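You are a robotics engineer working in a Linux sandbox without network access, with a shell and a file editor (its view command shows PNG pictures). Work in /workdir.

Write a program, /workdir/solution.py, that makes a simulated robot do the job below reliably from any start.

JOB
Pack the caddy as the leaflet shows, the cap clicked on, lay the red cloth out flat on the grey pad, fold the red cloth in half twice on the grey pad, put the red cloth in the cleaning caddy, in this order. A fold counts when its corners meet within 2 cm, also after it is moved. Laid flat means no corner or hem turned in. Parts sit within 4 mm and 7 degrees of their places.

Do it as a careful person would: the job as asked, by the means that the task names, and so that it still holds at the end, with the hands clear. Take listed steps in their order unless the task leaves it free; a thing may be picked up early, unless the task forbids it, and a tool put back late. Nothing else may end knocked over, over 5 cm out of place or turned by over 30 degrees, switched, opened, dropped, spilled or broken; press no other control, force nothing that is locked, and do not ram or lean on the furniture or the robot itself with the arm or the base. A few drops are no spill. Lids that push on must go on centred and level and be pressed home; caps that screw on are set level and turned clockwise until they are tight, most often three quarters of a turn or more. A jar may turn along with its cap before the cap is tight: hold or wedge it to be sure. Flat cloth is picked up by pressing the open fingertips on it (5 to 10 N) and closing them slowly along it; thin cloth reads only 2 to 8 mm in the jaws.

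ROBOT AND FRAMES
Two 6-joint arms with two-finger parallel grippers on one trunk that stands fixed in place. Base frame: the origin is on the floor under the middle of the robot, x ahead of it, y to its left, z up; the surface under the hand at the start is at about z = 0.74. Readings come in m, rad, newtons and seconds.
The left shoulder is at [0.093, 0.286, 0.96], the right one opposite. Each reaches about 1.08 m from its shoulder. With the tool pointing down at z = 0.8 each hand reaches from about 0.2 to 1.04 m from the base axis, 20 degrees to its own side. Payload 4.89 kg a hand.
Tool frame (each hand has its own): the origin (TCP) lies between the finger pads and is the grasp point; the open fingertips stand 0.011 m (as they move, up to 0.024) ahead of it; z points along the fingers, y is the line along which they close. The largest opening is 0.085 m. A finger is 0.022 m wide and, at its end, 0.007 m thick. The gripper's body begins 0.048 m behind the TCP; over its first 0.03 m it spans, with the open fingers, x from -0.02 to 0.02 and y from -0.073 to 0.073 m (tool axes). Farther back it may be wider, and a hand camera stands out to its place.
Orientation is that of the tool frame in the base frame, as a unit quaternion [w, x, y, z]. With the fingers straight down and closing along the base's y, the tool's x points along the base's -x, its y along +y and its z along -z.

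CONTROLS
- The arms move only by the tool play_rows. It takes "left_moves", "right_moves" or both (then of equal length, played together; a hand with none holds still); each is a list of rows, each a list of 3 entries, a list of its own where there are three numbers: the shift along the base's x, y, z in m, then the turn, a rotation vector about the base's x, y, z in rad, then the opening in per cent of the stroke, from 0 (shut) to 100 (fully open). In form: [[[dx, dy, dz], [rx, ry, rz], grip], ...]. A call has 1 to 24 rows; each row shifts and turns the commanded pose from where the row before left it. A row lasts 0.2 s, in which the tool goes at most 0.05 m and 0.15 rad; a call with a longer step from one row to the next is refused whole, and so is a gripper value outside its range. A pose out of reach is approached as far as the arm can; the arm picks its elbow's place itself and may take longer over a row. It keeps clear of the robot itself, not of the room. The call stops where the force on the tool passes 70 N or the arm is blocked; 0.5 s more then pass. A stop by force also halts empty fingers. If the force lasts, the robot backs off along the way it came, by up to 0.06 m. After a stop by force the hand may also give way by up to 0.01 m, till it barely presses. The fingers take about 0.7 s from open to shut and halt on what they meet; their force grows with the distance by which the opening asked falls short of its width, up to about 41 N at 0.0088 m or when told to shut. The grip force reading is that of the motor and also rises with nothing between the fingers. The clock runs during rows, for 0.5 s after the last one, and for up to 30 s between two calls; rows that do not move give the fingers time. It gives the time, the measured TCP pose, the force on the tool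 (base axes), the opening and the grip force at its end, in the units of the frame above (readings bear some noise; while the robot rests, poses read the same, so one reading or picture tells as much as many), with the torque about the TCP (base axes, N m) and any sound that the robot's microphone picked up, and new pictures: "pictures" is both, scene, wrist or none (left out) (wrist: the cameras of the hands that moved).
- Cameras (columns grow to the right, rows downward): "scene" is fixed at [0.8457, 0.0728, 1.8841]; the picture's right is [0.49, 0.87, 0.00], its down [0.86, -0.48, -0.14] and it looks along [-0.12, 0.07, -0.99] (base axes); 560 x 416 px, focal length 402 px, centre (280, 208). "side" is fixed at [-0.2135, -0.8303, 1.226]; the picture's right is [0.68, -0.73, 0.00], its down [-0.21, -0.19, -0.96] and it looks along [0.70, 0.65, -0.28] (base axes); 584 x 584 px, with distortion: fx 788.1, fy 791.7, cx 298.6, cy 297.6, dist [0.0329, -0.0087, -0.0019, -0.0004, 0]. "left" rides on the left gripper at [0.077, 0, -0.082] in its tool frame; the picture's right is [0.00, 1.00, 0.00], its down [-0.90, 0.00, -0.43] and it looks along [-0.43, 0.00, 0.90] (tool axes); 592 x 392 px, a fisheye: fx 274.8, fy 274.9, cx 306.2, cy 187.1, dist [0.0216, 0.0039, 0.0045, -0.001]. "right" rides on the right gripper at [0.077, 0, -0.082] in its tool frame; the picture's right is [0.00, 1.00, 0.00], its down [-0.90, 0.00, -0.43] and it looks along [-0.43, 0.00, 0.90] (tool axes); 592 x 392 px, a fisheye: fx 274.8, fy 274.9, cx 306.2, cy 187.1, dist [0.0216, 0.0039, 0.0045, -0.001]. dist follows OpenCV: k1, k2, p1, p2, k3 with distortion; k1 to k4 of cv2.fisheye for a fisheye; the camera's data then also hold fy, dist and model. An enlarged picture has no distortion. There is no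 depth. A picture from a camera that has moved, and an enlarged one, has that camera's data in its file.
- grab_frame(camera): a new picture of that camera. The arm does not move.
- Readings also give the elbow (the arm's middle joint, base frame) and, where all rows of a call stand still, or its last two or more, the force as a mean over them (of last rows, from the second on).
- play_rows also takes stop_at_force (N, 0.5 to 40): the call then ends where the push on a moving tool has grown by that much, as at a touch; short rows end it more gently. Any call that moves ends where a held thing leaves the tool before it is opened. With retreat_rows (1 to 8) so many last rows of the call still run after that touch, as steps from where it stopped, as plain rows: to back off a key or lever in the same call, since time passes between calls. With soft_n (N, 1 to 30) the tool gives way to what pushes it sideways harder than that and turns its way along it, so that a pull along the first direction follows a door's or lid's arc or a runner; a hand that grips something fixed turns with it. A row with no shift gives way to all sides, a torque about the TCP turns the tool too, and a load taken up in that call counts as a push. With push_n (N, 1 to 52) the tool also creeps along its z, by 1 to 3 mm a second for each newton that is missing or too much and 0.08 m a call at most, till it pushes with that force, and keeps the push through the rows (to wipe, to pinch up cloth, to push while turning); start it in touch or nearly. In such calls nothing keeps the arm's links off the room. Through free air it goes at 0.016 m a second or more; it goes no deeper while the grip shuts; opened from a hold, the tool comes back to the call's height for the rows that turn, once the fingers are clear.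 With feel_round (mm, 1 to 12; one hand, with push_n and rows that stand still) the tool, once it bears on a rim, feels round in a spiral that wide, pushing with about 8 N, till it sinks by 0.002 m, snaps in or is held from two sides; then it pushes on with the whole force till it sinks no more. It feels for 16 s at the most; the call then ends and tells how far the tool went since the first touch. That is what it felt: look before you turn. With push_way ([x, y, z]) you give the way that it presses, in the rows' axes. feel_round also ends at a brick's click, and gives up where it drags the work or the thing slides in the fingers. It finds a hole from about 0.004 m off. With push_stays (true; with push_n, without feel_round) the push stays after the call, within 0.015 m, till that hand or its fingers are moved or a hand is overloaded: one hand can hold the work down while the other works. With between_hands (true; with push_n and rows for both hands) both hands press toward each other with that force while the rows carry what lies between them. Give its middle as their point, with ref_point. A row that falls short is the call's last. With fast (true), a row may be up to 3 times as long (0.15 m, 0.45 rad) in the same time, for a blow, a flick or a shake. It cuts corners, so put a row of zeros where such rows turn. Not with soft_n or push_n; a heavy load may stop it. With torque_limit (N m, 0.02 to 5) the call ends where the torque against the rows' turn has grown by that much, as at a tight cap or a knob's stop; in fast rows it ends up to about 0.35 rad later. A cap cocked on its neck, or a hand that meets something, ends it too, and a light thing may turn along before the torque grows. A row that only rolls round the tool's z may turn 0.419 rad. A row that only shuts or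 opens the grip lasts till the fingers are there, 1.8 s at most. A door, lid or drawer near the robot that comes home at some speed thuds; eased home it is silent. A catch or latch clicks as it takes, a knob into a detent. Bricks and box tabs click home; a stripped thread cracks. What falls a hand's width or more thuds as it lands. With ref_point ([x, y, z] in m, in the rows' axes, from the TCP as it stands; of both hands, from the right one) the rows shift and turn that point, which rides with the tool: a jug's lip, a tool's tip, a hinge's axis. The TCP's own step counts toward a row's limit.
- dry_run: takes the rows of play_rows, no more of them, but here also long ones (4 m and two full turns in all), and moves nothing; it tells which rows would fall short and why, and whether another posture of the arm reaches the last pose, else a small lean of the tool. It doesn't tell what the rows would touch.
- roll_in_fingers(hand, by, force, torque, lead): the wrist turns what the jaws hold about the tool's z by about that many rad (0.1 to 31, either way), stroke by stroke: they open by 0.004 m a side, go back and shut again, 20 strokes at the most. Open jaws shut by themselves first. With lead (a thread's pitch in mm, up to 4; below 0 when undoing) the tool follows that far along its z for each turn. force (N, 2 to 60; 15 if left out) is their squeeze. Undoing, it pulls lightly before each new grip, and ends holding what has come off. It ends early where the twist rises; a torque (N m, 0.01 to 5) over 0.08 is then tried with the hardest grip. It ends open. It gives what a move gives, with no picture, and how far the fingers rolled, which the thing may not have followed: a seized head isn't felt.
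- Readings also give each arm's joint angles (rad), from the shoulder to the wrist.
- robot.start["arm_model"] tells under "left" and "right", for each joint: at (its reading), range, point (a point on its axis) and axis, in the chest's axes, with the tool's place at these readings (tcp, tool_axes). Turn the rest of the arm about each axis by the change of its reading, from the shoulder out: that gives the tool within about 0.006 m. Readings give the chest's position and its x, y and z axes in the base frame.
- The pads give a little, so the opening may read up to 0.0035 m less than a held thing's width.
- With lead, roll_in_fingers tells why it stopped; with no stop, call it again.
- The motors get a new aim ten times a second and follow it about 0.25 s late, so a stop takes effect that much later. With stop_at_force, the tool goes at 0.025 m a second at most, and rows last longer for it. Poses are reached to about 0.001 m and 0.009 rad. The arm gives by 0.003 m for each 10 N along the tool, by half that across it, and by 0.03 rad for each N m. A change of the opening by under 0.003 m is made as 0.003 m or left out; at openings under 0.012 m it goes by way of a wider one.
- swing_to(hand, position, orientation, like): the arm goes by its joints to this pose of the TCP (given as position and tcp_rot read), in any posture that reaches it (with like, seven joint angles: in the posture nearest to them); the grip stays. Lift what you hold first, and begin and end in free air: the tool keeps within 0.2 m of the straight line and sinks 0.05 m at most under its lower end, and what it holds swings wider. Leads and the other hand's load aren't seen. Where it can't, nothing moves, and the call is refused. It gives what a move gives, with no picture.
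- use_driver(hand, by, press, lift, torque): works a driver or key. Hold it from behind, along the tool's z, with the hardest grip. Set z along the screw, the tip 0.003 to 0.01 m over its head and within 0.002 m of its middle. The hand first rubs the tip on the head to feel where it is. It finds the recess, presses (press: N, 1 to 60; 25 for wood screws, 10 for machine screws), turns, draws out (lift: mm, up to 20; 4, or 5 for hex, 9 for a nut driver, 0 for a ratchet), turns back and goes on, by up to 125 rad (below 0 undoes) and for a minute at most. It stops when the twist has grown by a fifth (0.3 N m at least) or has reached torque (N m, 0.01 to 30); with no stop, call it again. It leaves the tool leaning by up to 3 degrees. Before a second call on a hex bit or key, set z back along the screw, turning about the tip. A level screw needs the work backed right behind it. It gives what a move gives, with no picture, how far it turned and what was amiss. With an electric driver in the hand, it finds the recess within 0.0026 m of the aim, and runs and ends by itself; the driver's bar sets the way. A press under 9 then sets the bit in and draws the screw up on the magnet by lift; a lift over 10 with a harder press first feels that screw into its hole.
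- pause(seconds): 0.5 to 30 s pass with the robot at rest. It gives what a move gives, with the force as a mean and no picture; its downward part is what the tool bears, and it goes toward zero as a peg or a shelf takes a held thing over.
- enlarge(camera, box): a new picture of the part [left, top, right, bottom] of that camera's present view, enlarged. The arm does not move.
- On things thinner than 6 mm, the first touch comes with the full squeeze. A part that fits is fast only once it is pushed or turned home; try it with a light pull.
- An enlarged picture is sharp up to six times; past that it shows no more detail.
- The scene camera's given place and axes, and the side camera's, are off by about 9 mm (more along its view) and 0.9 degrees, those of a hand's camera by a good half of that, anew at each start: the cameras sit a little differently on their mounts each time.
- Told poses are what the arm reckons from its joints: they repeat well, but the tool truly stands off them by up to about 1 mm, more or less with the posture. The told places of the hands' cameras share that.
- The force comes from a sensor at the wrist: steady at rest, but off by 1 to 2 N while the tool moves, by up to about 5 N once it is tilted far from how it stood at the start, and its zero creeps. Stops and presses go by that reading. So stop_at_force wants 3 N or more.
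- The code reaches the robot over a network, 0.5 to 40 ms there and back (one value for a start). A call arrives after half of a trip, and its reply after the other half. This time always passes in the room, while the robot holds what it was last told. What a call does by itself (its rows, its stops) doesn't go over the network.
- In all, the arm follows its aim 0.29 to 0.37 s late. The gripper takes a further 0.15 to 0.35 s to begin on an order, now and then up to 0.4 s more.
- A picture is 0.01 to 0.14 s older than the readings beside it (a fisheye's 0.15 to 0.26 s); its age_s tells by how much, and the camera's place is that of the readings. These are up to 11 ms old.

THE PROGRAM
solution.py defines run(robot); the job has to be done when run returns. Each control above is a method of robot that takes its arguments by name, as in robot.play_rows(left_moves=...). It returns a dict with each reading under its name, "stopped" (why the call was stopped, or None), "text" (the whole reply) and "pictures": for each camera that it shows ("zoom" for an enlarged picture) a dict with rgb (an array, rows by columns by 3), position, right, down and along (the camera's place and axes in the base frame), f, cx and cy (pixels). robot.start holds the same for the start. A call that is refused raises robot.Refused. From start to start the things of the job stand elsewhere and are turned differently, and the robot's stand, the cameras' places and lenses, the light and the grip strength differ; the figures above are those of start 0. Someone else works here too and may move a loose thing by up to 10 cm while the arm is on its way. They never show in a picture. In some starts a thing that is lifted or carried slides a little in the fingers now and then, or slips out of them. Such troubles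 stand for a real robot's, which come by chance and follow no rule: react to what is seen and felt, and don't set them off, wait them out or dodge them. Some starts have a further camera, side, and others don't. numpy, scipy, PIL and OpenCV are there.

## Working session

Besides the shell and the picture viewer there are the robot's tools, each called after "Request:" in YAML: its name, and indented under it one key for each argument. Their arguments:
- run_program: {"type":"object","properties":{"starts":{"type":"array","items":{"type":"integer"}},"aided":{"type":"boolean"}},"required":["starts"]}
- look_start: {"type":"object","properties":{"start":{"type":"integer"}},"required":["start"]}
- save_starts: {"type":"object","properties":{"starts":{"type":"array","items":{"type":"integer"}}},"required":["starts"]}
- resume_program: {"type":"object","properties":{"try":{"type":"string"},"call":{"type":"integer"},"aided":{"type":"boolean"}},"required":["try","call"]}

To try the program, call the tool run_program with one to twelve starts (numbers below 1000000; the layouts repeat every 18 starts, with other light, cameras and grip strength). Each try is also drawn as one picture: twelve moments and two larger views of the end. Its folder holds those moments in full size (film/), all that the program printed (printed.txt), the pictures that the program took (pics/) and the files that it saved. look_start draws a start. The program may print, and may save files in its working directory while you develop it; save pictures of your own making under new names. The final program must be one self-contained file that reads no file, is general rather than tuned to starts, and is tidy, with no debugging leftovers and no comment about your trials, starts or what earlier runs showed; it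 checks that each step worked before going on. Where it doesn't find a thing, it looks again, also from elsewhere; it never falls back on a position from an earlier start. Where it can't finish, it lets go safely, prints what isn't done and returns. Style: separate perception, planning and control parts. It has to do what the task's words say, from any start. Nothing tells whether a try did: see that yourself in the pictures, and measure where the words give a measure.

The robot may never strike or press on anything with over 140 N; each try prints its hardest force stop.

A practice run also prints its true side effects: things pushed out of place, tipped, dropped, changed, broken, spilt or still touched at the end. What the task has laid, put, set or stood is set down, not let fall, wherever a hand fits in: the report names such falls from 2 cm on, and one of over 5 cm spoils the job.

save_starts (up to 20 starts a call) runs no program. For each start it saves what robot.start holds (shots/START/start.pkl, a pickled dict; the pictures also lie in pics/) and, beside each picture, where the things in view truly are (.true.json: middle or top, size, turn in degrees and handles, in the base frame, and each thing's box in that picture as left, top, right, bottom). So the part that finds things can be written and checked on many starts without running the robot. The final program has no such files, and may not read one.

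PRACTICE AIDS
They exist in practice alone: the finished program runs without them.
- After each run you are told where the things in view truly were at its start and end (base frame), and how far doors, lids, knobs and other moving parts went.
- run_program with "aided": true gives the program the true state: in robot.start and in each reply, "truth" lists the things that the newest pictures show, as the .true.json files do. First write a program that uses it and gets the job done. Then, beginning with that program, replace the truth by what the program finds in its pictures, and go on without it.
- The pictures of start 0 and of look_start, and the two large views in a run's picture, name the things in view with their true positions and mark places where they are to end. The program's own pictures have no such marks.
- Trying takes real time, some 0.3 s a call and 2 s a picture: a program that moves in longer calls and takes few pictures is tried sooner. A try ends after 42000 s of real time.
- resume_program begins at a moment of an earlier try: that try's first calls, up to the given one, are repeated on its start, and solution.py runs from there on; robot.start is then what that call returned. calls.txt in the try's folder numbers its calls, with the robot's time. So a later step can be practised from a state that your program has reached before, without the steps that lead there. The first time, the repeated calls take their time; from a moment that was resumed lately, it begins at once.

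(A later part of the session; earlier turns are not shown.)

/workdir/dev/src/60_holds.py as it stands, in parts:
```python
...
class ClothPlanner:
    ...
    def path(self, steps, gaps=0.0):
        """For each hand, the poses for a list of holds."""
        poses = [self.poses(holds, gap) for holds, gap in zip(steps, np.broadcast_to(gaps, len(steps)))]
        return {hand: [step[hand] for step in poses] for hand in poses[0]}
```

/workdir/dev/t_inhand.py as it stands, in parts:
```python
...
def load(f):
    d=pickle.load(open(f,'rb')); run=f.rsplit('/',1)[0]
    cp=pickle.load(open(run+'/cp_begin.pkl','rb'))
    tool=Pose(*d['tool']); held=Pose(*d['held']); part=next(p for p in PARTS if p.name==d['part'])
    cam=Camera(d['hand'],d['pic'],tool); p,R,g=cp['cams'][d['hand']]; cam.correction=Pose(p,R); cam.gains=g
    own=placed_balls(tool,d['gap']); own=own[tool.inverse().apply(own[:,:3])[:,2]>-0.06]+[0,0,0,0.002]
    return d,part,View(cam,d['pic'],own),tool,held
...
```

```bash
cd /workdir/dev; grep -l "out of reach" ../runs/0[2-4]*/log.txt | tr '\n' ' '; echo; grep -h "out of reach" ../runs/0[2-3]*/log.txt ../runs/04[0-6]*/log.txt | sed -E 's/^ *(t[0-9.]+ [0-9]+).*\[.(left|right) hand out/\1 \2/' | cut -c1-200 | head -20; awk '/TROUBLE stopped in row 9/{c++} c>=1' ../runs/047_start44/log.txt | grep -vE "^    t" | cut -c1-170 | head -70
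```

```text
../runs/047_start40/log.txt ../runs/047_start43/log.txt ../runs/047_start46/log.txt 
TROUBLE stopped in row 9 (right hand): the held thing left the tool; the commanded pose is now the measured one
  spot mister bottle scene 0.86 [ 1.0043 -0.0952  0.7609]
  spot felt eraser scene 0.86 [0.8924 0.1904 0.7824]
  spot dusting brush scene 0.86 [0.6441 0.2905 0.7479]
  spot mister cap scene 0.86 [0.9134 0.3081 0.7559]
overview caddy err [ 0.7 -2.2  0.6] yaw -0.1/-90.0 heap (array([0.7553, 0.2189, 0.7699]), array([0.1115, 0.0615, 0.03  ])) 
    mister bottle err [ 1.3 -2.2 -0.1] tilt 90.0/90 
    felt eraser err [ 1.4 -1.6  0.4] tilt 0.0/0 
    dusting brush err [ 1.1  3.5 -0.1] tilt 90.0/90 
    mister cap err [ 1.4 -0.9 -0.1] tilt 0.0/0
  RAKE right [ 1.0067 -0.0902  0.7921] [-0.8815 -0.4723  0.    ]
  spot mister bottle scene 0.87 [ 0.9983 -0.0989  0.7609]
  spot felt eraser scene 0.86 [0.8924 0.1904 0.7824]
  spot dusting brush scene 0.84 [0.6442 0.2906 0.7479]
  spot mister cap scene 0.88 [0.9134 0.3081 0.7559]
overview caddy err [ 0.7 -2.2  0.6] yaw -0.1/-90.0 heap (array([0.7553, 0.2189, 0.7699]), array([0.1115, 0.0615, 0.03  ])) 
    mister bottle err [ 1.3 -1.9 -0.1] tilt 90.0/90 
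    felt eraser err [ 1.4 -1.6  0.4] tilt 0.0/0 
    dusting brush err [ 1.2  3.6 -0.1] tilt 90.0/90 
    mister cap err [ 1.4 -0.9 -0.1] tilt 0.0/0
  RAKE right [ 1.0012 -0.0948  0.7921] [-0.8919 -0.4522  0.    ]
  spot mister bottle scene 0.87 [ 0.9946 -0.1011  0.7609]
  spot felt eraser scene 0.86 [0.8935 0.1922 0.7824]
  spot dusting brush scene 0.84 [0.644  0.2906 0.7479]
  spot mister cap scene 0.88 [0.9134 0.3081 0.7559]
overview caddy err [ 0.7 -2.2  0.6] yaw -0.1/-90.0 heap (array([0.7488, 0.2197, 0.7699]), array([0.1171, 0.0569, 0.03  ])) 
    mister bottle err [ 1.6 -2.1 -0.1] tilt 90.0/90 
    felt eraser err [2.5 0.2 0.4] tilt 0.0/0 
    dusting brush err [ 1.   3.6 -0.1] tilt 90.0/90 
    mister cap err [ 1.4 -0.9 -0.1] tilt 0.0/0
  RAKE right [ 0.998  -0.0979  0.7921] [-0.898  -0.4399  0.    ]
  spot mister bottle scene 0.84 [ 0.9983 -0.1006  0.7609]
  spot felt eraser scene 0.86 [0.8936 0.1921 0.7824]
  spot dusting brush scene 0.85 [0.6441 0.2906 0.7479]
  spot mister cap scene 0.87 [0.9135 0.308  0.7559]
overview caddy err [ 0.7 -2.2  0.6] yaw -0.1/-90.0 heap (array([0.7494, 0.2211, 0.7699]), array([0.118 , 0.0567, 0.03  ])) 
    mister bottle err [ 1.3 -1.6 -0.1] tilt 90.0/90 
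    felt eraser err [2.6 0.1 0.4] tilt 0.0/0 
    dusting brush err [ 1.1  3.6 -0.1] tilt 90.0/90 
    mister cap err [ 1.5 -1.  -0.1] tilt 0.0/0
  RAKE right [ 1.0019 -0.0982  0.7921] [-0.9776 -0.2105  0.    ]
  spot mister bottle scene 0.79 [ 0.9898 -0.102   0.7609]
  spot felt eraser scene 0.86 [0.8924 0.1902 0.7824]
  spot dusting brush scene 0.83 [0.6441 0.2906 0.7479]
  spot mister cap scene 0.87 [0.9135 0.308  0.7559]
overview caddy err [ 0.7 -2.2  0.6] yaw -0.1/-90.0 heap (array([0.7474, 0.2217, 0.7699]), array([0.1185, 0.0575, 0.03  ])) 
    mister bottle err [ 1.8 -2.  -0.1] tilt 90.0/90 
    felt eraser err [ 1.4 -1.8  0.4] tilt 0.0/0 
    dusting brush err [ 1.1  3.6 -0.1] tilt 90.0/90 
    mister cap err [ 1.5 -1.  -0.1] tilt 0.0/0
  RAKE right [ 0.9936 -0.1001  0.7921] [-0.9811 -0.1936  0.    ]
  spot mister bottle scene 0.77 [ 0.9847 -0.1027  0.7609]
  spot felt eraser scene 0.87 [0.8935 0.1922 0.7824]
  spot dusting brush scene 0.82 [0.644  0.2906 0.7479]
  spot mister cap scene 0.87 [0.9134 0.3079 0.7559]
overview caddy err [ 0.7 -2.2  0.6] yaw -0.1/-90.0 heap (array([0.7467, 0.2218, 0.7699]), array([0.1188, 0.0571, 0.03  ])) 
    mister bottle err [ 1.7 -1.7 -0.1] tilt 90.0/90 
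    felt eraser err [2.5 0.2 0.4] tilt 0.0/0 
    dusting brush err [ 1.   3.6 -0.1] tilt 90.0/90 
    mister cap err [ 1.4 -1.1 -0.1] tilt 0.0/0
  RAKE right [ 0.989  -0.1023  0.7921] [-0.983  -0.1835  0.    ]
  spot mister bottle scene 0.73 [ 1.022  -0.0949  0.7609]
  spot felt eraser scene 0.86 [0.8924 0.1903 0.7824]
  spot dusting brush scene 0.84 [0.6441 0.2907 0.7479]
  spot mister cap scene 0.88 [0.9134 0.308  0.7559]
overview caddy err [ 0.7 -2.2  0.6] yaw -0.1/-90.0 heap (array([0.7482, 0.2216, 0.7699]), array([0.118, 0.058, 0.03 ])) 
    mister bottle err [ 2.  -1.9 -0.1] tilt 90.0/90 
    felt eraser err [ 1.4 -1.7  0.4] tilt 0.0/0 
    dusting brush err [ 1.1  3.7 -0.1] tilt 90.0/90 
    mister cap err [ 1.4 -1.  -0.1] tilt 0.0/0
```

```bash
cd /workdir/dev; grep -E "RAKE" -A6 ../runs/047_start44/log.txt | grep -E "RAKE|stop_at" | cut -c1-200 | head -24; grep -E "touched|calibrated" ../runs/047_start44/log.txt; cat ../runs/047_start44/printed.txt; python3 - <<'EOF'
import json
for n in (8,10,0):
    T=json.load(open(f'/workdir/shots/{n}/pics/000_scene.true.json')) if __import__('os').path.exists(f'/workdir/shots/{n}/pics/000_scene.true.json') else None
    if T is None: print(__import__('os').listdir(f'/workdir/shots/{n}'), __import__('glob').glob(f'/workdir/shots/{n}/*/*')); break
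    for t in (T if isinstance(T,list) else T.get('things',T)): print(n,{k:v for k,v in t.items() if k in('name','centre','size','yaw','tilt','top')})
EOF
```

```text
  RAKE right [ 1.0067 -0.0902  0.7921] [-0.8815 -0.4723  0.    ]
    t151.8 4 {'stop_at_force': 4.0} r [ 1.0072 -0.0907  0.8179] gap 0.0 gf 29 F [1.5 0.7 0.2]  
    t154.0 15 {'stop_at_force': 4.0} r [ 1.0077 -0.0904  0.8068] gap 0.0 gf 30 F [1.4 1.  2. ] STOP stopped in row 9 (right hand): the force on the tool changed by as much as was asked; the commanded 
    t157.4 13 {'stop_at_force': 12.0} r [ 0.9635 -0.114   0.8068] gap 0.0 gf 30 F [ 2.4  0.8 -0.1]  
  RAKE right [ 1.0012 -0.0948  0.7921] [-0.8919 -0.4522  0.    ]
    t172.6 4 {'stop_at_force': 4.0} r [ 1.0012 -0.0949  0.8164] gap 0.0 gf 30 F [1.2 0.4 0.6]  
    t174.9 15 {'stop_at_force': 4.0} r [ 1.0013 -0.0949  0.8072] gap 0.0 gf 30 F [1.5 0.7 1.3] STOP stopped in row 9 (right hand): the force on the tool changed by as much as was asked; the commanded 
    t178.3 13 {'stop_at_force': 12.0} r [ 0.9564 -0.1172  0.807 ] gap 0.0 gf 30 F [1.5 1.1 0.2]  
  RAKE right [ 0.998  -0.0979  0.7921] [-0.898  -0.4399  0.    ]
    t195.2 4 {'stop_at_force': 4.0} r [ 0.9982 -0.0981  0.8173] gap 0.0 gf 30 F [ 0.8  0.9 -0.1]  
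    t197.5 15 {'stop_at_force': 4.0} r [ 0.9977 -0.0974  0.8069] gap 0.0 gf 29 F [1.2 1.4 1.8] STOP stopped in row 9 (right hand): the force on the tool changed by as much as was asked; the commanded 
    t200.8 13 {'stop_at_force': 12.0} r [ 0.9523 -0.1198  0.8067] gap 0.0 gf 30 F [ 1.3  1.1 -0.6]  
  RAKE right [ 1.0019 -0.0982  0.7921] [-0.9776 -0.2105  0.    ]
    t216.3 4 {'stop_at_force': 4.0} r [ 1.0017 -0.0985  0.8171] gap 0.0 gf 30 F [0.7 0.4 0.4]  
    t218.8 15 {'stop_at_force': 4.0} r [ 1.0019 -0.098   0.8067] gap 0.0 gf 30 F [1.2 0.3 1.1] STOP stopped in row 10 (right hand): the force on the tool changed by as much as was asked; the commanded
    t222.1 13 {'stop_at_force': 12.0} r [ 0.9523 -0.109   0.8068] gap 0.0 gf 30 F [ 2.1  0.9 -0.1]  
  RAKE right [ 0.9936 -0.1001  0.7921] [-0.9811 -0.1936  0.    ]
    t237.5 4 {'stop_at_force': 4.0} r [ 0.9942 -0.1007  0.8172] gap 0.0 gf 29 F [1.6 0.2 1.2]  
    t239.9 15 {'stop_at_force': 4.0} r [ 0.9941 -0.1008  0.8064] gap 0.0 gf 30 F [1.2 1.2 2. ] STOP stopped in row 9 (right hand): the force on the tool changed by as much as was asked; the commanded 
    t243.2 13 {'stop_at_force': 12.0} r [ 0.9443 -0.1107  0.8062] gap 0.0 gf 30 F [ 2.1  1.  -0.5]  
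  RAKE right [ 0.989  -0.1023  0.7921] [-0.983  -0.1835  0.    ]
    t259.0 4 {'stop_at_force': 4.0} r [ 0.9884 -0.103   0.8171] gap 0.0 gf 30 F [1.4 0.4 0.2]  
    t261.4 15 {'stop_at_force': 4.0} r [ 0.9886 -0.1028  0.8066] gap 0.0 gf 30 F [ 1.1 -0.2  1.3] STOP stopped in row 9 (right hand): the force on the tool changed by as much as was asked; the command
    t265.7 13 {'stop_at_force': 12.0} r [ 0.9394 -0.1105  0.8053] gap 0.0 gf 30 F [1.2 0.7 0.7]  
calibrated [ 0.7809 -0.0362  0.7439] [0.95 0.94 0.93 0.96 0.93 0.9  0.92 0.92 0.91 0.86]
touched [ 0.7809 -0.0362  0.7439]
Trying again, as stopped in row 9 (right hand): the held thing left the tool; the commanded pose is now the measured one.
Trying again, as stopped in row 4 (right hand): the held thing left the tool; the commanded pose is now the measured one.
Giving up, as the mister bottle does not get into its place.
Not done: pack the mister bottle, pack the mister cap, pack the felt eraser, pack the dusting brush, lay the cloth flat, fold it once, fold it again, put it in the caddy.
8 {'name': 'mister bottle', 'centre': [0.982, 0.238, 0.803], 'size': [0.042, 0.042, 0.126], 'yaw': -127.0, 'tilt': 0}
8 {'name': 'felt eraser', 'centre': [0.891, 0.192, 0.782], 'size': [0.025, 0.045, 0.085], 'yaw': -32.0, 'tilt': 0}
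8 {'name': 'dusting brush', 'centre': [0.643, 0.287, 0.748], 'size': [0.038, 0.016, 0.135], 'yaw': 11.0, 'tilt': 90}
8 {'name': 'mister cap', 'centre': [0.912, 0.309, 0.756], 'size': [0.029, 0.029, 0.032], 'yaw': -84.0, 'tilt': 0}
8 {'name': 'red cloth', 'centre': [0.76, 0.238, 0.76]}
8 {'name': 'grey pad', 'top': [0.78, -0.035, 0.744], 'size': [0.356, 0.356], 'yaw': -90.0}
8 {'name': 'cleaning caddy', 'top': [0.739, -0.345, 0.746], 'size': [0.21, 0.203], 'yaw': -90.0}
10 {'name': 'mister bottle', 'centre': [0.904, 0.381, 0.803], 'size': [0.042, 0.042, 0.126], 'yaw': -39.0, 'tilt': 0}
10 {'name': 'felt eraser', 'centre': [1.005, 0.337, 0.782], 'size': [0.025, 0.045, 0.085], 'yaw': 83.0, 'tilt': 0}
10 {'name': 'dusting brush', 'centre': [0.634, 0.266, 0.748], 'size': [0.038, 0.016, 0.135], 'yaw': 2.0, 'tilt': 90}
10 {'name': 'mister cap', 'centre': [0.741, 0.447, 0.756], 'size': [0.029, 0.029, 0.032], 'yaw': -2.0, 'tilt': 0}
10 {'name': 'red cloth', 'centre': [0.806, 0.258, 0.763]}
10 {'name': 'grey pad', 'top': [0.78, 0.015, 0.744], 'size': [0.356, 0.356], 'yaw': -90.0}
10 {'name': 'cleaning caddy', 'top': [0.739, -0.295, 0.746], 'size': [0.21, 0.203], 'yaw': -90.0}
10 {'name': 'cleaning caddy', 'centre': [0.77, -0.295, 0.761], 'size': [0.224, 0.28, 0.042], 'yaw': -90.0, 'tilt': 0}
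0 {'name': 'mister bottle', 'centre': [0.941, 0.324, 0.803], 'size': [0.042, 0.042, 0.126], 'yaw': 94.0, 'tilt': 0}
0 {'name': 'felt eraser', 'centre': [1.09, 0.382, 0.782], 'size': [0.025, 0.045, 0.085], 'yaw': -89.0, 'tilt': 0}
0 {'name': 'dusting brush', 'centre': [0.65, 0.346, 0.748], 'size': [0.038, 0.016, 0.135], 'yaw': 19.0, 'tilt': 90}
0 {'name': 'mister cap', 'centre': [0.953, 0.391, 0.756], 'size': [0.029, 0.029, 0.032], 'yaw': -151.0, 'tilt': 0}
0 {'name': 'red cloth', 'centre': [0.791, 0.266, 0.763]}
0 {'name': 'grey pad', 'top': [0.78, 0.015, 0.744], 'size': [0.356, 0.356], 'yaw': -90.0}
0 {'name': 'cleaning caddy', 'top': [0.739, -0.295, 0.746], 'size': [0.21, 0.203], 'yaw': -90.0}
0 {'name': 'cleaning caddy', 'centre': [0.77, -0.295, 0.761], 'size': [0.224, 0.28, 0.042], 'yaw': -90.0, 'tilt': 0}
```

View /workdir/runs/047_start44/film.png

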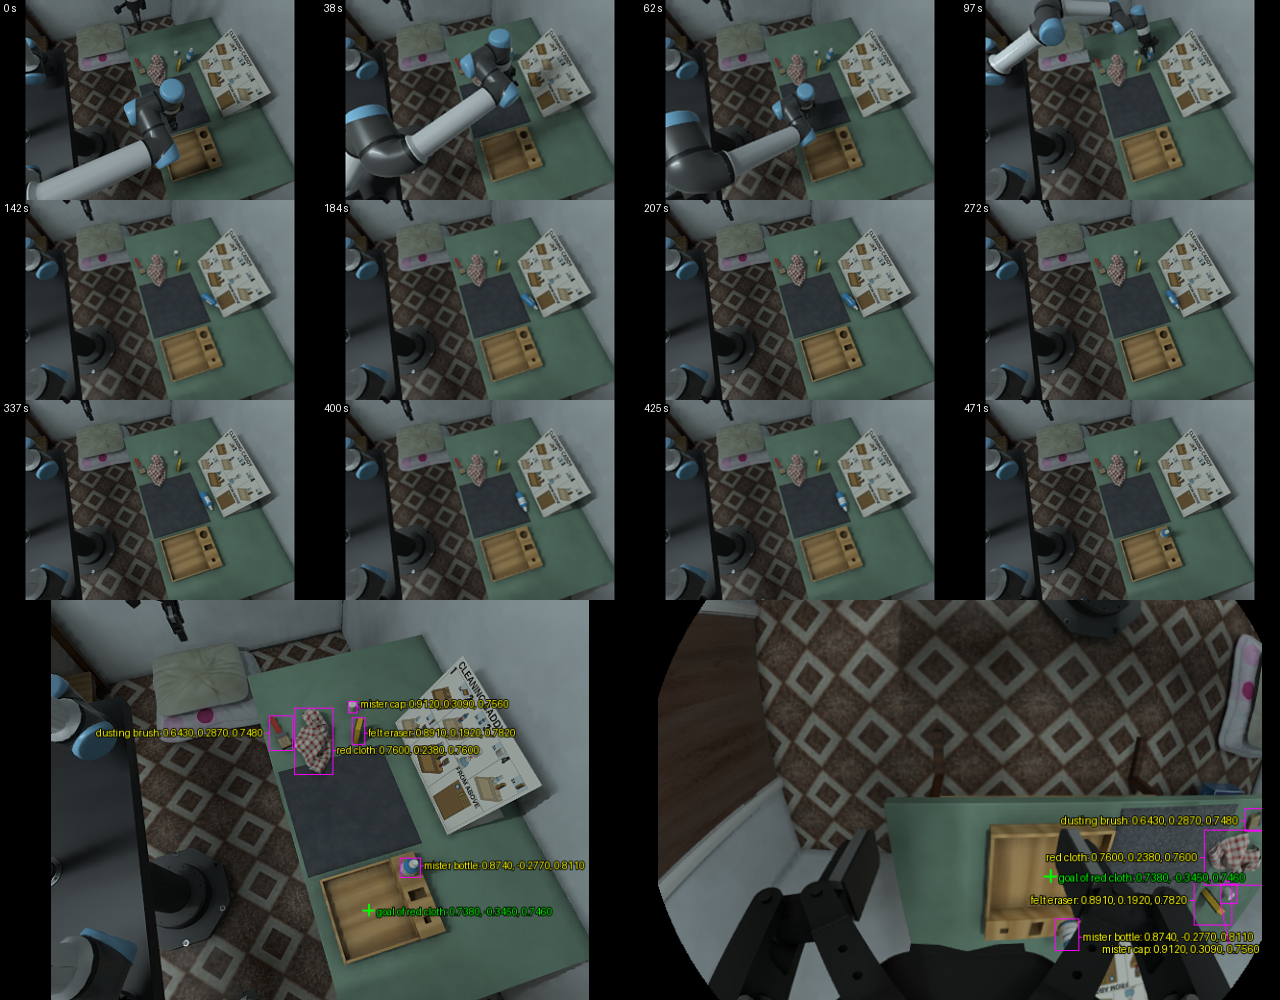

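```bash
cd /workdir/dev; awk '/TROUBLE stopped in row 23/{c++} c>=1' ../runs/047_start36/log.txt | grep -E "spot|err|RAKE|stop_at|caddy|aside" | cut -c1-190 | head -40; echo; awk '/TROUBLE stopped in row 20/{c++} c>=1' ../runs/047_start46/log.txt | awk '/CHECKPOINT bottle/{exit} {print}' | grep -vE "^    t|eraser|brush|cap" | cut -c1-170 | head -80; ls ../runs/047_start46/pics 2>/dev/null | head -3
```

```text
  spot dusting brush scene 0.7 [ 0.7929 -0.3739  0.754 ]
overview caddy err [-0.  -0.1 -0.6] yaw -0.6/-91.0 heap (array([0.7807, 0.2483, 0.77  ]), array([0.1152, 0.0488, 0.03  ])) 
    dusting brush err [  0.9  -5.9 -19. ] tilt 90.0/74
  RAKE right [ 0.7929 -0.3739  0.783 ] [-0.5077  0.8616  0.    ]
    t365.9 4 {'stop_at_force': 4.0} r [ 0.7934 -0.374   0.8107] gap 0.0 gf 17 F [0.5 0.6 0.5] STOP stopped in row 4 (right hand): the force on the tool changed by as much as was asked; the c
    t367.0 16 {'stop_at_force': 4.0} r [ 0.7934 -0.374   0.8106] gap 0.0 gf 17 F [0.2 0.8 0.7] STOP stopped in row 3 (right hand): the force on the tool changed by as much as was asked; the 
    t370.2 13 {'stop_at_force': 12.0} r [ 0.7674 -0.3305  0.8102] gap 0.0 gf 17 F [ 0.3 -0.1  0. ]  
  spot dusting brush scene 0.7 [ 0.7925 -0.3742  0.754 ]
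overview caddy err [ 0.  -0.2 -0.9] yaw -0.6/-91.0 heap (array([0.7807, 0.2483, 0.77  ]), array([0.1152, 0.0488, 0.03  ])) 
    dusting brush err [  0.5  -6.2 -19. ] tilt 90.0/74
  RAKE right [ 0.7925 -0.3742  0.783 ] [-0.5067  0.8621  0.    ]
    t383.2 4 {'stop_at_force': 4.0} r [ 0.7924 -0.3742  0.8104] gap 0.0 gf 17 F [-0.2  0.5  0.5] STOP stopped in row 4 (right hand): the force on the tool changed by as much as was asked; th
    t384.4 16 {'stop_at_force': 4.0} r [ 0.7923 -0.3741  0.8103] gap 0.0 gf 17 F [-0.8  0.6  1.1] STOP stopped in row 3 (right hand): the force on the tool changed by as much as was asked; t
    t387.6 13 {'stop_at_force': 12.0} r [ 0.7677 -0.3315  0.8098] gap 0.0 gf 17 F [ 0.3  0.1 -0.2]  
  spot dusting brush scene 0.69 [ 0.7929 -0.3736  0.754 ]
overview caddy err [-0.1 -0.1 -0.5] yaw -0.6/-91.0 heap (array([0.7807, 0.2483, 0.77  ]), array([0.1152, 0.0488, 0.03  ])) 
    dusting brush err [  0.9  -5.6 -19. ] tilt 90.0/74
  RAKE right [ 0.7929 -0.3736  0.783 ] [-0.5078  0.8615  0.    ]
    t400.1 4 {'stop_at_force': 4.0} r [ 0.7933 -0.374   0.8106] gap 0.0 gf 17 F [0.  0.3 0.6] STOP stopped in row 4 (right hand): the force on the tool changed by as much as was asked; the c
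    t401.1 16 {'stop_at_force': 4.0} r [ 0.7929 -0.3742  0.8105] gap 0.0 gf 17 F [0.1 0.8 1.2] STOP stopped in row 3 (right hand): the force on the tool changed by as much as was asked; the 
    t404.4 13 {'stop_at_force': 12.0} r [ 0.7669 -0.3307  0.8104] gap 0.0 gf 17 F [ 0.7  0.1 -0.1]  
  spot dusting brush scene 0.69 [ 0.7929 -0.3735  0.754 ]
overview caddy err [ 0.  -0.2 -0.8] yaw -0.6/-91.0 heap (array([0.7788, 0.2478, 0.77  ]), array([0.1158, 0.0473, 0.03  ])) 
    dusting brush err [  0.9  -6.5 -19. ] tilt 90.0/74
  RAKE right [ 0.7929 -0.3735  0.783 ] [-0.5078  0.8615  0.    ]
    t416.5 4 {'stop_at_force': 4.0} r [ 0.7929 -0.3739  0.8104] gap 0.0 gf 17 F [0.4 0.2 0.5] STOP stopped in row 4 (right hand): the force on the tool changed by as much as was asked; the c
    t417.6 16 {'stop_at_force': 4.0} r [ 0.7928 -0.3739  0.8103] gap 0.0 gf 17 F [0.1 0.2 1. ] STOP stopped in row 3 (right hand): the force on the tool changed by as much as was asked; the 
    t421.7 13 {'stop_at_force': 12.0} r [ 0.7673 -0.3312  0.8101] gap 0.0 gf 16 F [ 0.3  0.3 -0.3]  
  spot dusting brush scene 0.67 [ 0.7929 -0.3734  0.754 ]
overview caddy err [ 0.  -0.1 -0.7] yaw -0.6/-91.0 heap (array([0.781 , 0.2483, 0.77  ]), array([0.1151, 0.0491, 0.03  ])) 
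    dusting brush err [  0.9  -6.4 -19. ] tilt 90.0/74
  RAKE right [ 0.7929 -0.3734  0.783 ] [-0.5077  0.8615  0.    ]
    t433.2 4 {'stop_at_force': 4.0} r [ 0.7929 -0.3733  0.8102] gap 0.0 gf 17 F [-0.2  0.1  0. ] STOP stopped in row 4 (right hand): the force on the tool changed by as much as was asked; th
    t434.4 16 {'stop_at_force': 4.0} r [ 0.7928 -0.3733  0.8101] gap 0.0 gf 17 F [-0.2  0.2  0.6] STOP stopped in row 3 (right hand): the force on the tool changed by as much as was asked; t
    t437.6 13 {'stop_at_force': 12.0} r [ 0.7665 -0.33    0.8097] gap 0.0 gf 17 F [ 0.4 -0.2 -0.7]  
  spot dusting brush scene 0.71 [ 0.7926 -0.3725  0.754 ]
overview caddy err [-0.  -0.2 -0.7] yaw -0.6/-91.0 heap (array([0.7802, 0.2482, 0.77  ]), array([0.1154, 0.0484, 0.03  ])) 
    dusting brush err [  1.6  -6.5 -19. ] tilt 90.0/74
  RAKE right [ 0.7926 -0.3725  0.783 ] [-0.5071  0.8619  0.    ]
    t449.1 4 {'stop_at_force': 4.0} r [ 0.793  -0.3728  0.8101] gap 0.0 gf 17 F [0.1 0.  0.2] STOP stopped in row 4 (right hand): the force on the tool changed by as much as was asked; the c

TROUBLE stopped in row 20 (left hand): the held thing left the tool; the commanded pose is now the measured one
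  spot mister bottle scene 0.62 [ 0.9442 -0.213   0.7613]
  spot mister bottle scene 0.0 None
  spot mister bottle scene 0.0 None
overview caddy err [-1.9 -1.1 -0.1] yaw -0.2/-90.0 heap (array([0.7825, 0.2475, 0.7703]), array([0.1185, 0.0537, 0.03  ])) 
    mister bottle err [-30.8   2.    0.3] tilt 90.0/90 
mister bottle right [ 0.9442 -0.213   0.7613] [ 0.7192 -0.0052  0.7653] 3.5 0.042 0.019
  check mister bottle 0.65 err [-31.1   5.5   0.3] tilt 90.0/90
  propped 0.68 err [-30.4   4.4   4.3] tilt 83.7/90
  spot mister bottle right 0.62 [ 0.9437 -0.2094  0.7613]
TROUBLE the mister bottle is not where it was seen
  spot mister bottle scene 0.62 [ 0.9444 -0.2113  0.7613]
  spot mister bottle scene 0.0 None
  spot mister bottle scene 0.0 None
overview caddy err [-1.9 -1.1 -0.1] yaw -0.2/-90.0 heap (array([0.7826, 0.2464, 0.7703]), array([0.1183, 0.0548, 0.03  ])) 
    mister bottle err [-30.6   3.7   0.3] tilt 90.0/90 
mister bottle right [ 0.9444 -0.2113  0.7613] [ 0.7192 -0.0052  0.7653] 3.4 0.042 0.019
  check mister bottle 0.64 err [-31.    5.4   0.3] tilt 90.0/90
  propped 0.67 err [-30.4   4.3   4.4] tilt 83.7/90
  spot mister bottle right 0.62 [ 0.9437 -0.2105  0.7613]
TROUBLE the mister bottle is not where it was seen
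  spot mister bottle scene 0.64 [ 0.9444 -0.2109  0.7613]
  spot mister bottle scene 0.0 None
  spot mister bottle scene 0.0 None
overview caddy err [-1.9 -1.1 -0. ] yaw -0.2/-90.0 heap (array([0.7826, 0.2464, 0.7703]), array([0.1183, 0.0548, 0.03  ])) 
    mister bottle err [-30.6   4.1   0.3] tilt 90.0/90 
mister bottle right [ 0.9444 -0.2109  0.7613] [ 0.7192 -0.0052  0.7653] 3.4 0.042 0.019
  check mister bottle 0.66 err [-31.3   5.6   0.3] tilt 90.0/90
  propped 0.7 err [-31.5   4.    6. ] tilt 82.6/90
  spot mister bottle right 0.63 [ 0.9438 -0.2093  0.7613]
TROUBLE no free way for the hand
  spot mister bottle scene 0.62 [ 0.9444 -0.2112  0.7613]
  spot mister bottle scene 0.0 None
  spot mister bottle scene 0.0 None
overview caddy err [-1.9 -1.   0. ] yaw -0.2/-90.0 heap (array([0.7826, 0.2464, 0.7703]), array([0.1183, 0.0548, 0.03  ])) 
    mister bottle err [-30.6   3.8   0.3] tilt 90.0/90 
mister bottle right [ 0.9444 -0.2112  0.7613] [ 0.7192 -0.0052  0.7653] 3.4 0.042 0.019
  check mister bottle 0.66 err [-31.2   5.4   0.3] tilt 90.0/90
  propped 0.68 err [-30.6   4.2   4.3] tilt 83.5/90
  spot mister bottle right 0.57 [ 0.9383 -0.2093  0.7613]
TROUBLE no free way for the hand
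  spot mister bottle scene 0.62 [ 0.9443 -0.2112  0.7613]
  spot mister bottle scene 0.0 None
  spot mister bottle scene 0.0 None
overview caddy err [-1.9 -1.1 -0. ] yaw -0.2/-90.0 heap (array([0.7825, 0.2467, 0.7703]), array([0.1184, 0.0545, 0.03  ])) 
    mister bottle err [-30.7   3.8   0.3] tilt 90.0/90 
mister bottle right [ 0.9443 -0.2112  0.7613] [ 0.7192 -0.0052  0.7653] 3.4 0.042 0.019
  check mister bottle 0.65 err [-30.9   5.4   0.3] tilt 90.0/90
  propped 0.69 err [-30.3   4.2   4.1] tilt 83.8/90
  spot mister bottle right 0.63 [ 0.944  -0.2094  0.7613]
TROUBLE no free way for the hand
  spot mister bottle scene 0.59 [ 0.9441 -0.213   0.7613]
  spot mister bottle scene 0.0 None
  spot mister bottle scene 0.0 None
overview caddy err [-1.9 -1.1 -0. ] yaw -0.2/-90.0 heap (array([0.7825, 0.2467, 0.7703]), array([0.1184, 0.0545, 0.03  ])) 
    mister bottle err [-30.9   2.    0.3] tilt 90.0/90 
mister bottle right [ 0.9441 -0.213   0.7613] [ 0.7192 -0.0052  0.7653] 3.5 0.042 0.019
  check mister bottle 0.66 err [-31.3   5.4   0.3] tilt 90.0/90
  propped 0.69 err [-31.4   4.4   6.1] tilt 83.0/90
  spot mister bottle right 0.65 [ 0.9434 -0.2094  0.7613]
  check mister bottle 0.7 err [-37.6   5.7   0.3] tilt 90.0/90
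  joint 1 err [-37.    5.5   0.3] tilt 90.0/90
TROUBLE the fingers met something on their way to the mister bottle
  spot mister bottle scene 0.64 [ 0.944  -0.2141  0.7613]
  spot mister bottle scene 0.0 None
  spot mister bottle scene 0.0 None
overview caddy err [-1.9 -1.1 -0. ] yaw -0.2/-90.0 heap (array([0.7825, 0.2475, 0.7703]), array([0.1185, 0.0537, 0.03  ])) 
    mister bottle err [-31.    2.9   0.3] tilt 90.0/90 
mister bottle right [ 0.944  -0.2141  0.7613] [ 0.7192 -0.0052  0.7653] 3.4 0.042 0.019
  check mister bottle 0.7 err [-31.7   4.4   0.3] tilt 90.0/90
  joint 2 err [-31.5   4.    0.3] tilt 90.0/90
  check mister bottle 0.75 err [-37.6   5.1   0.3] tilt 90.0/90
  joint 1 err [-36.6   5.    0.3] tilt 90.0/90
  held mister bottle err [-36.6   5.4   0.3] tilt 89.8/90
TROUBLE stopped in row 9 (right hand): the held thing left the tool; the commanded pose is now the measured one
  spot mister bottle scene 0.53 [ 0.8173 -0.0637  0.7653]
  spot mister bottle scene 0.0 None
  spot mister bottle scene 0.0 None
overview caddy err [-2.1 -1.   0. ] yaw -0.2/-90.0 heap (array([0.7832, 0.248 , 0.7703]), array([0.1185, 0.0543, 0.03  ])) 
  caddy 0.99 err [-1.2  0.6  0.7] yaw -0.3/-90.0
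```

```bash
cd /workdir/dev; awk '/CHECKPOINT bottle/{c++} c>=1' ../runs/047_start43/log.txt | awk '/CHECKPOINT cap/{exit} {print}' | grep -vE "^    t|eraser|brush" | cut -c1-170 | head -30; echo; awk '/TROUBLE stopped in row 9/{c++} c>=1' ../runs/047_start46/log.txt | awk '/CHECKPOINT eraser/{exit} {print}' | grep -vE "^    t|spot felt|spot dust|    dusting" | cut -c1-170 | head -70; grep -n "left the tool" ../runs/047_start46/calls.txt ../runs/047_start36/calls.txt ../runs/047_start44/calls.txt | cut -c1-200; head -5 ../runs/047_start46/calls.txt
```

```text
CHECKPOINT bottle t 128.9 pics 21 real 197
  spot mister cap scene 0.95 [0.8782 0.4048 0.7562]
overview caddy err [ 2.3 -0.2  0.4] yaw 0.1/-90.0 heap (array([0.7547, 0.2774, 0.7702]), array([0.0521, 0.1095, 0.03  ])) 
    mister cap err [1.2 0.8 0.2] tilt 0.0/0
  check mister cap 0.97 err [2.  0.8 0.2] tilt 0.0/0
  joint 2 err [1.5 0.8 0.2] tilt 0.0/0
  hollow 0.0 0.96
mister cap left [0.8785 0.4048 0.7562] [ 0.8772 -0.227   0.8644] 4.3 0.029 0.008
  check mister cap 0.89 err [0.9 2.2 0.2] tilt 0.0/0
  joint 3 err [1.3 1.  0.2] tilt 0.0/0
  check mister cap 0.0 err [14.4 88.5  0.2] tilt 0.0/0
  propped 0.71 err [14.2 87.2  0.6] tilt 1.4/0
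  spot mister cap left 0.72 [1.0261 0.1438 0.7547]
  check mister cap 0.42 err [ 166.7 -171.7   -1.3] tilt 90.0/0
  propped 0.58 err [ 157.4 -180.4    6. ] tilt 81.0/0
  spot mister cap left 0.69 [1.027  0.1515 0.7547]
  hollow 0.03 -0.49
TROUBLE no hand can take the mister cap where it is
  spot mister cap scene 0.96 [0.8652 0.3191 0.7562]
overview caddy err [ 2.3 -0.3  0.2] yaw 0.1/-90.0 heap (array([0.7544, 0.2788, 0.7702]), array([0.0521, 0.1082, 0.03  ])) 
    mister cap err [1.2 1.1 0.2] tilt 0.0/0
  check mister cap 0.98 err [1.7 0.6 0.2] tilt 0.0/0
  joint 2 err [1.3 0.7 0.2] tilt 0.0/0
  hollow 0.02 0.96
mister cap left [0.8653 0.3187 0.7562] [ 0.8772 -0.2271  0.8642] 4.3 0.029 0.008
  check mister cap 0.91 err [0.8 2.5 0.2] tilt 0.0/0
  joint 3 err [1.1 1.1 0.2] tilt 0.0/0
  check mister cap 0.86 err [0.8 2.2 0.2] tilt 0.0/0
  joint 3 err [0.8 1.6 0.2] tilt 0.0/0
  held mister cap err [1.2 1.6 0.2] tilt 0.2/0

TROUBLE stopped in row 9 (right hand): the held thing left the tool; the commanded pose is now the measured one
  spot mister bottle scene 0.53 [ 0.8173 -0.0637  0.7653]
  spot mister bottle scene 0.0 None
  spot mister bottle scene 0.0 None
  spot mister cap scene 0.85 [0.7424 0.447  0.7563]
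overview caddy err [-2.1 -1.   0. ] yaw -0.2/-90.0 heap (array([0.7832, 0.248 , 0.7703]), array([0.1185, 0.0543, 0.03  ])) 
    felt eraser err [ 2.  -1.5  0.8] tilt 0.0/0 
    mister cap err [1.4 0.  0.3] tilt 0.0/0
  caddy 0.99 err [-1.2  0.6  0.7] yaw -0.3/-90.0
  seated mister bottle [np.float64(0.0), np.float64(0.0), np.float64(0.02)] [0. 0. 0.] 0.0 err [  62.2 -159.    46.7] tilt 0.0/90
  on the caddy 0.93 err [-1.  -1.3  4.2] tilt 82.1/90
  from aside 0.88 err [-0.5 -1.1  2.4] tilt 88.3/90
mister bottle right [ 0.8115 -0.0691  0.7674] [ 0.7192 -0.0052  0.7653] 2.3 0.042 0.019
  check mister bottle 0.84 err [-0.8 -0.5  2.4] tilt 88.3/90
  joint 3 err [-0.6 -0.8  2.4] tilt 88.3/90
  check mister bottle 0.79 err [-1.3 -0.6  2.4] tilt 88.3/90
  joint 3 err [-0.8 -0.7  2.4] tilt 88.3/90
  held mister bottle err [-0.8 -0.6  2.4] tilt 88.6/90
mister bottle right [ 0.7192 -0.0052  0.7653] [ 0.8742 -0.227   0.8117] 3.4 0.042 0.013
  check mister bottle 0.84 err [ 0.3 -0.7  0.3] tilt 90.0/90
  joint 1 err [ 0.4 -0.7  0.3] tilt 90.0/90
  check mister bottle 0.81 err [ 0.3 -0.   0.3] tilt 90.0/90
  joint 2 err [ 0.4 -0.7  0.3] tilt 90.0/90
  held mister bottle err [ 0.9 -0.4  0.3] tilt 89.8/90
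  caddy 1.0 err [-1.5  1.   0.1] yaw -0.4/-90.0
  lowered False 25.5
  down 1.1
  caddy 0.82 err [-1.3  0.3  0.6] yaw -0.3/-90.0
  seated mister bottle [np.float64(0.79), np.float64(0.8), np.float64(0.38)] [0.5552 0.414  0.0818] 0.005 err [-0.5  0.2  0.7] tilt 0.3/0
CHECKPOINT bottle t 327.7 pics 101 real 546
  spot mister cap scene 0.89 [0.7424 0.4468 0.7563]
overview caddy err [-2.  -1.2 -0.1] yaw -0.1/-90.0 heap (array([0.7835, 0.247 , 0.7703]), array([0.1185, 0.0548, 0.03  ])) 
    felt eraser err [ 2.  -1.5  0.8] tilt 0.0/0 
    mister cap err [ 1.4 -0.2  0.3] tilt 0.0/0
  check mister cap 0.99 err [ 0.3 -0.4  0.3] tilt 0.0/0
  joint 2 err [ 1.  -0.4  0.3] tilt 0.0/0
  hollow 0.02 0.97
mister cap left [0.742  0.4466 0.7563] [ 0.8731 -0.2285  0.8639] 4.3 0.029 0.008
  check mister cap 0.81 err [1.1 1.  0.3] tilt 0.0/0
  joint 3 err [ 1.  -0.   0.3] tilt 0.0/0
  check mister cap 0.0 err [-41.  -85.    0.3] tilt 0.0/0
  propped 0.76 err [-41.4 -85.   -2.5] tilt 0.6/0
  spot mister cap left 0.66 [0.858  0.2136 0.7548]
  held mister cap err [-40.6 -85.6  -2.5] tilt 0.8/0
TROUBLE the fingers do not hold the mister cap
  spot mister cap scene 0.0 None
  spot mister cap scene 0.88 [0.7845 0.5324 0.7563]
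overview caddy err [-2.1 -1.3 -0.2] yaw -0.1/-90.0 heap (array([0.7826, 0.2464, 0.7703]), array([0.1183, 0.0548, 0.03  ])) 
    felt eraser err [ 2.  -1.5  0.8] tilt 0.0/0 
    mister cap err [1.5 0.4 0.3] tilt 0.0/0
  check mister cap 0.98 err [-0.2  0.3  0.3] tilt 0.0/0
  joint 2 err [1.  0.4 0.3] tilt 0.0/0
  hollow 0.02 0.97
mister cap left [0.784  0.5324 0.7563] [ 0.8731 -0.2285  0.8638] 4.3 0.029 0.008
  check mister cap 0.88 err [-0.5  2.3  0.3] tilt 0.0/0
  joint 3 err [0.2 0.5 0.3] tilt 0.0/0
  check mister cap 0.85 err [-1.   3.1  0.3] tilt 0.0/0
  joint 3 err [-0.7  2.1  0.3] tilt 0.0/0
  held mister cap err [-0.1  2.   0.3] tilt 0.1/0
  caddy 0.91 err [-2.3  3.1 -0.5] yaw -0.2/-90.0
  lowered False 18.4
  down 0.9
  caddy 0.95 err [-0.8  0.4  0.4] yaw -0.4/-90.0
  seated mister cap [np.float64(0.99), np.float64(0.98), np.float64(0.47)] [0.035  0.1453 0.6967] 0.008 err [-0.3 -0.1  0.1] tilt 0.5/0
  caddy 0.96 err [-1.3  0.7  0.9] yaw -0.3/-90.0
  caddy 0.99 err [-1.2  0.6  0.7] yaw -0.3/-90.0
  seated mister cap [np.float64(0.98), np.float64(0.99), np.float64(0.46)] [-0.4726  0.1717  0.1011] 0.015 err [-1.3  0.2  0.8] tilt 0.9/0
CHECKPOINT cap t 422.7 pics 125 real 715
overview caddy err [-2.  -1.3 -0.2] yaw -0.1/-90.0 heap (array([0.7835, 0.247 , 0.7703]), array([0.1185, 0.0548, 0.03  ])) 
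    felt eraser err [ 2.  -1.5  0.8] tilt 0.0/0 
1 2.5 s play_rows
2 3.5 s pause
3 3.5 s grab_frame
4 7.1 s play_rows
5 8.1 s pause
```

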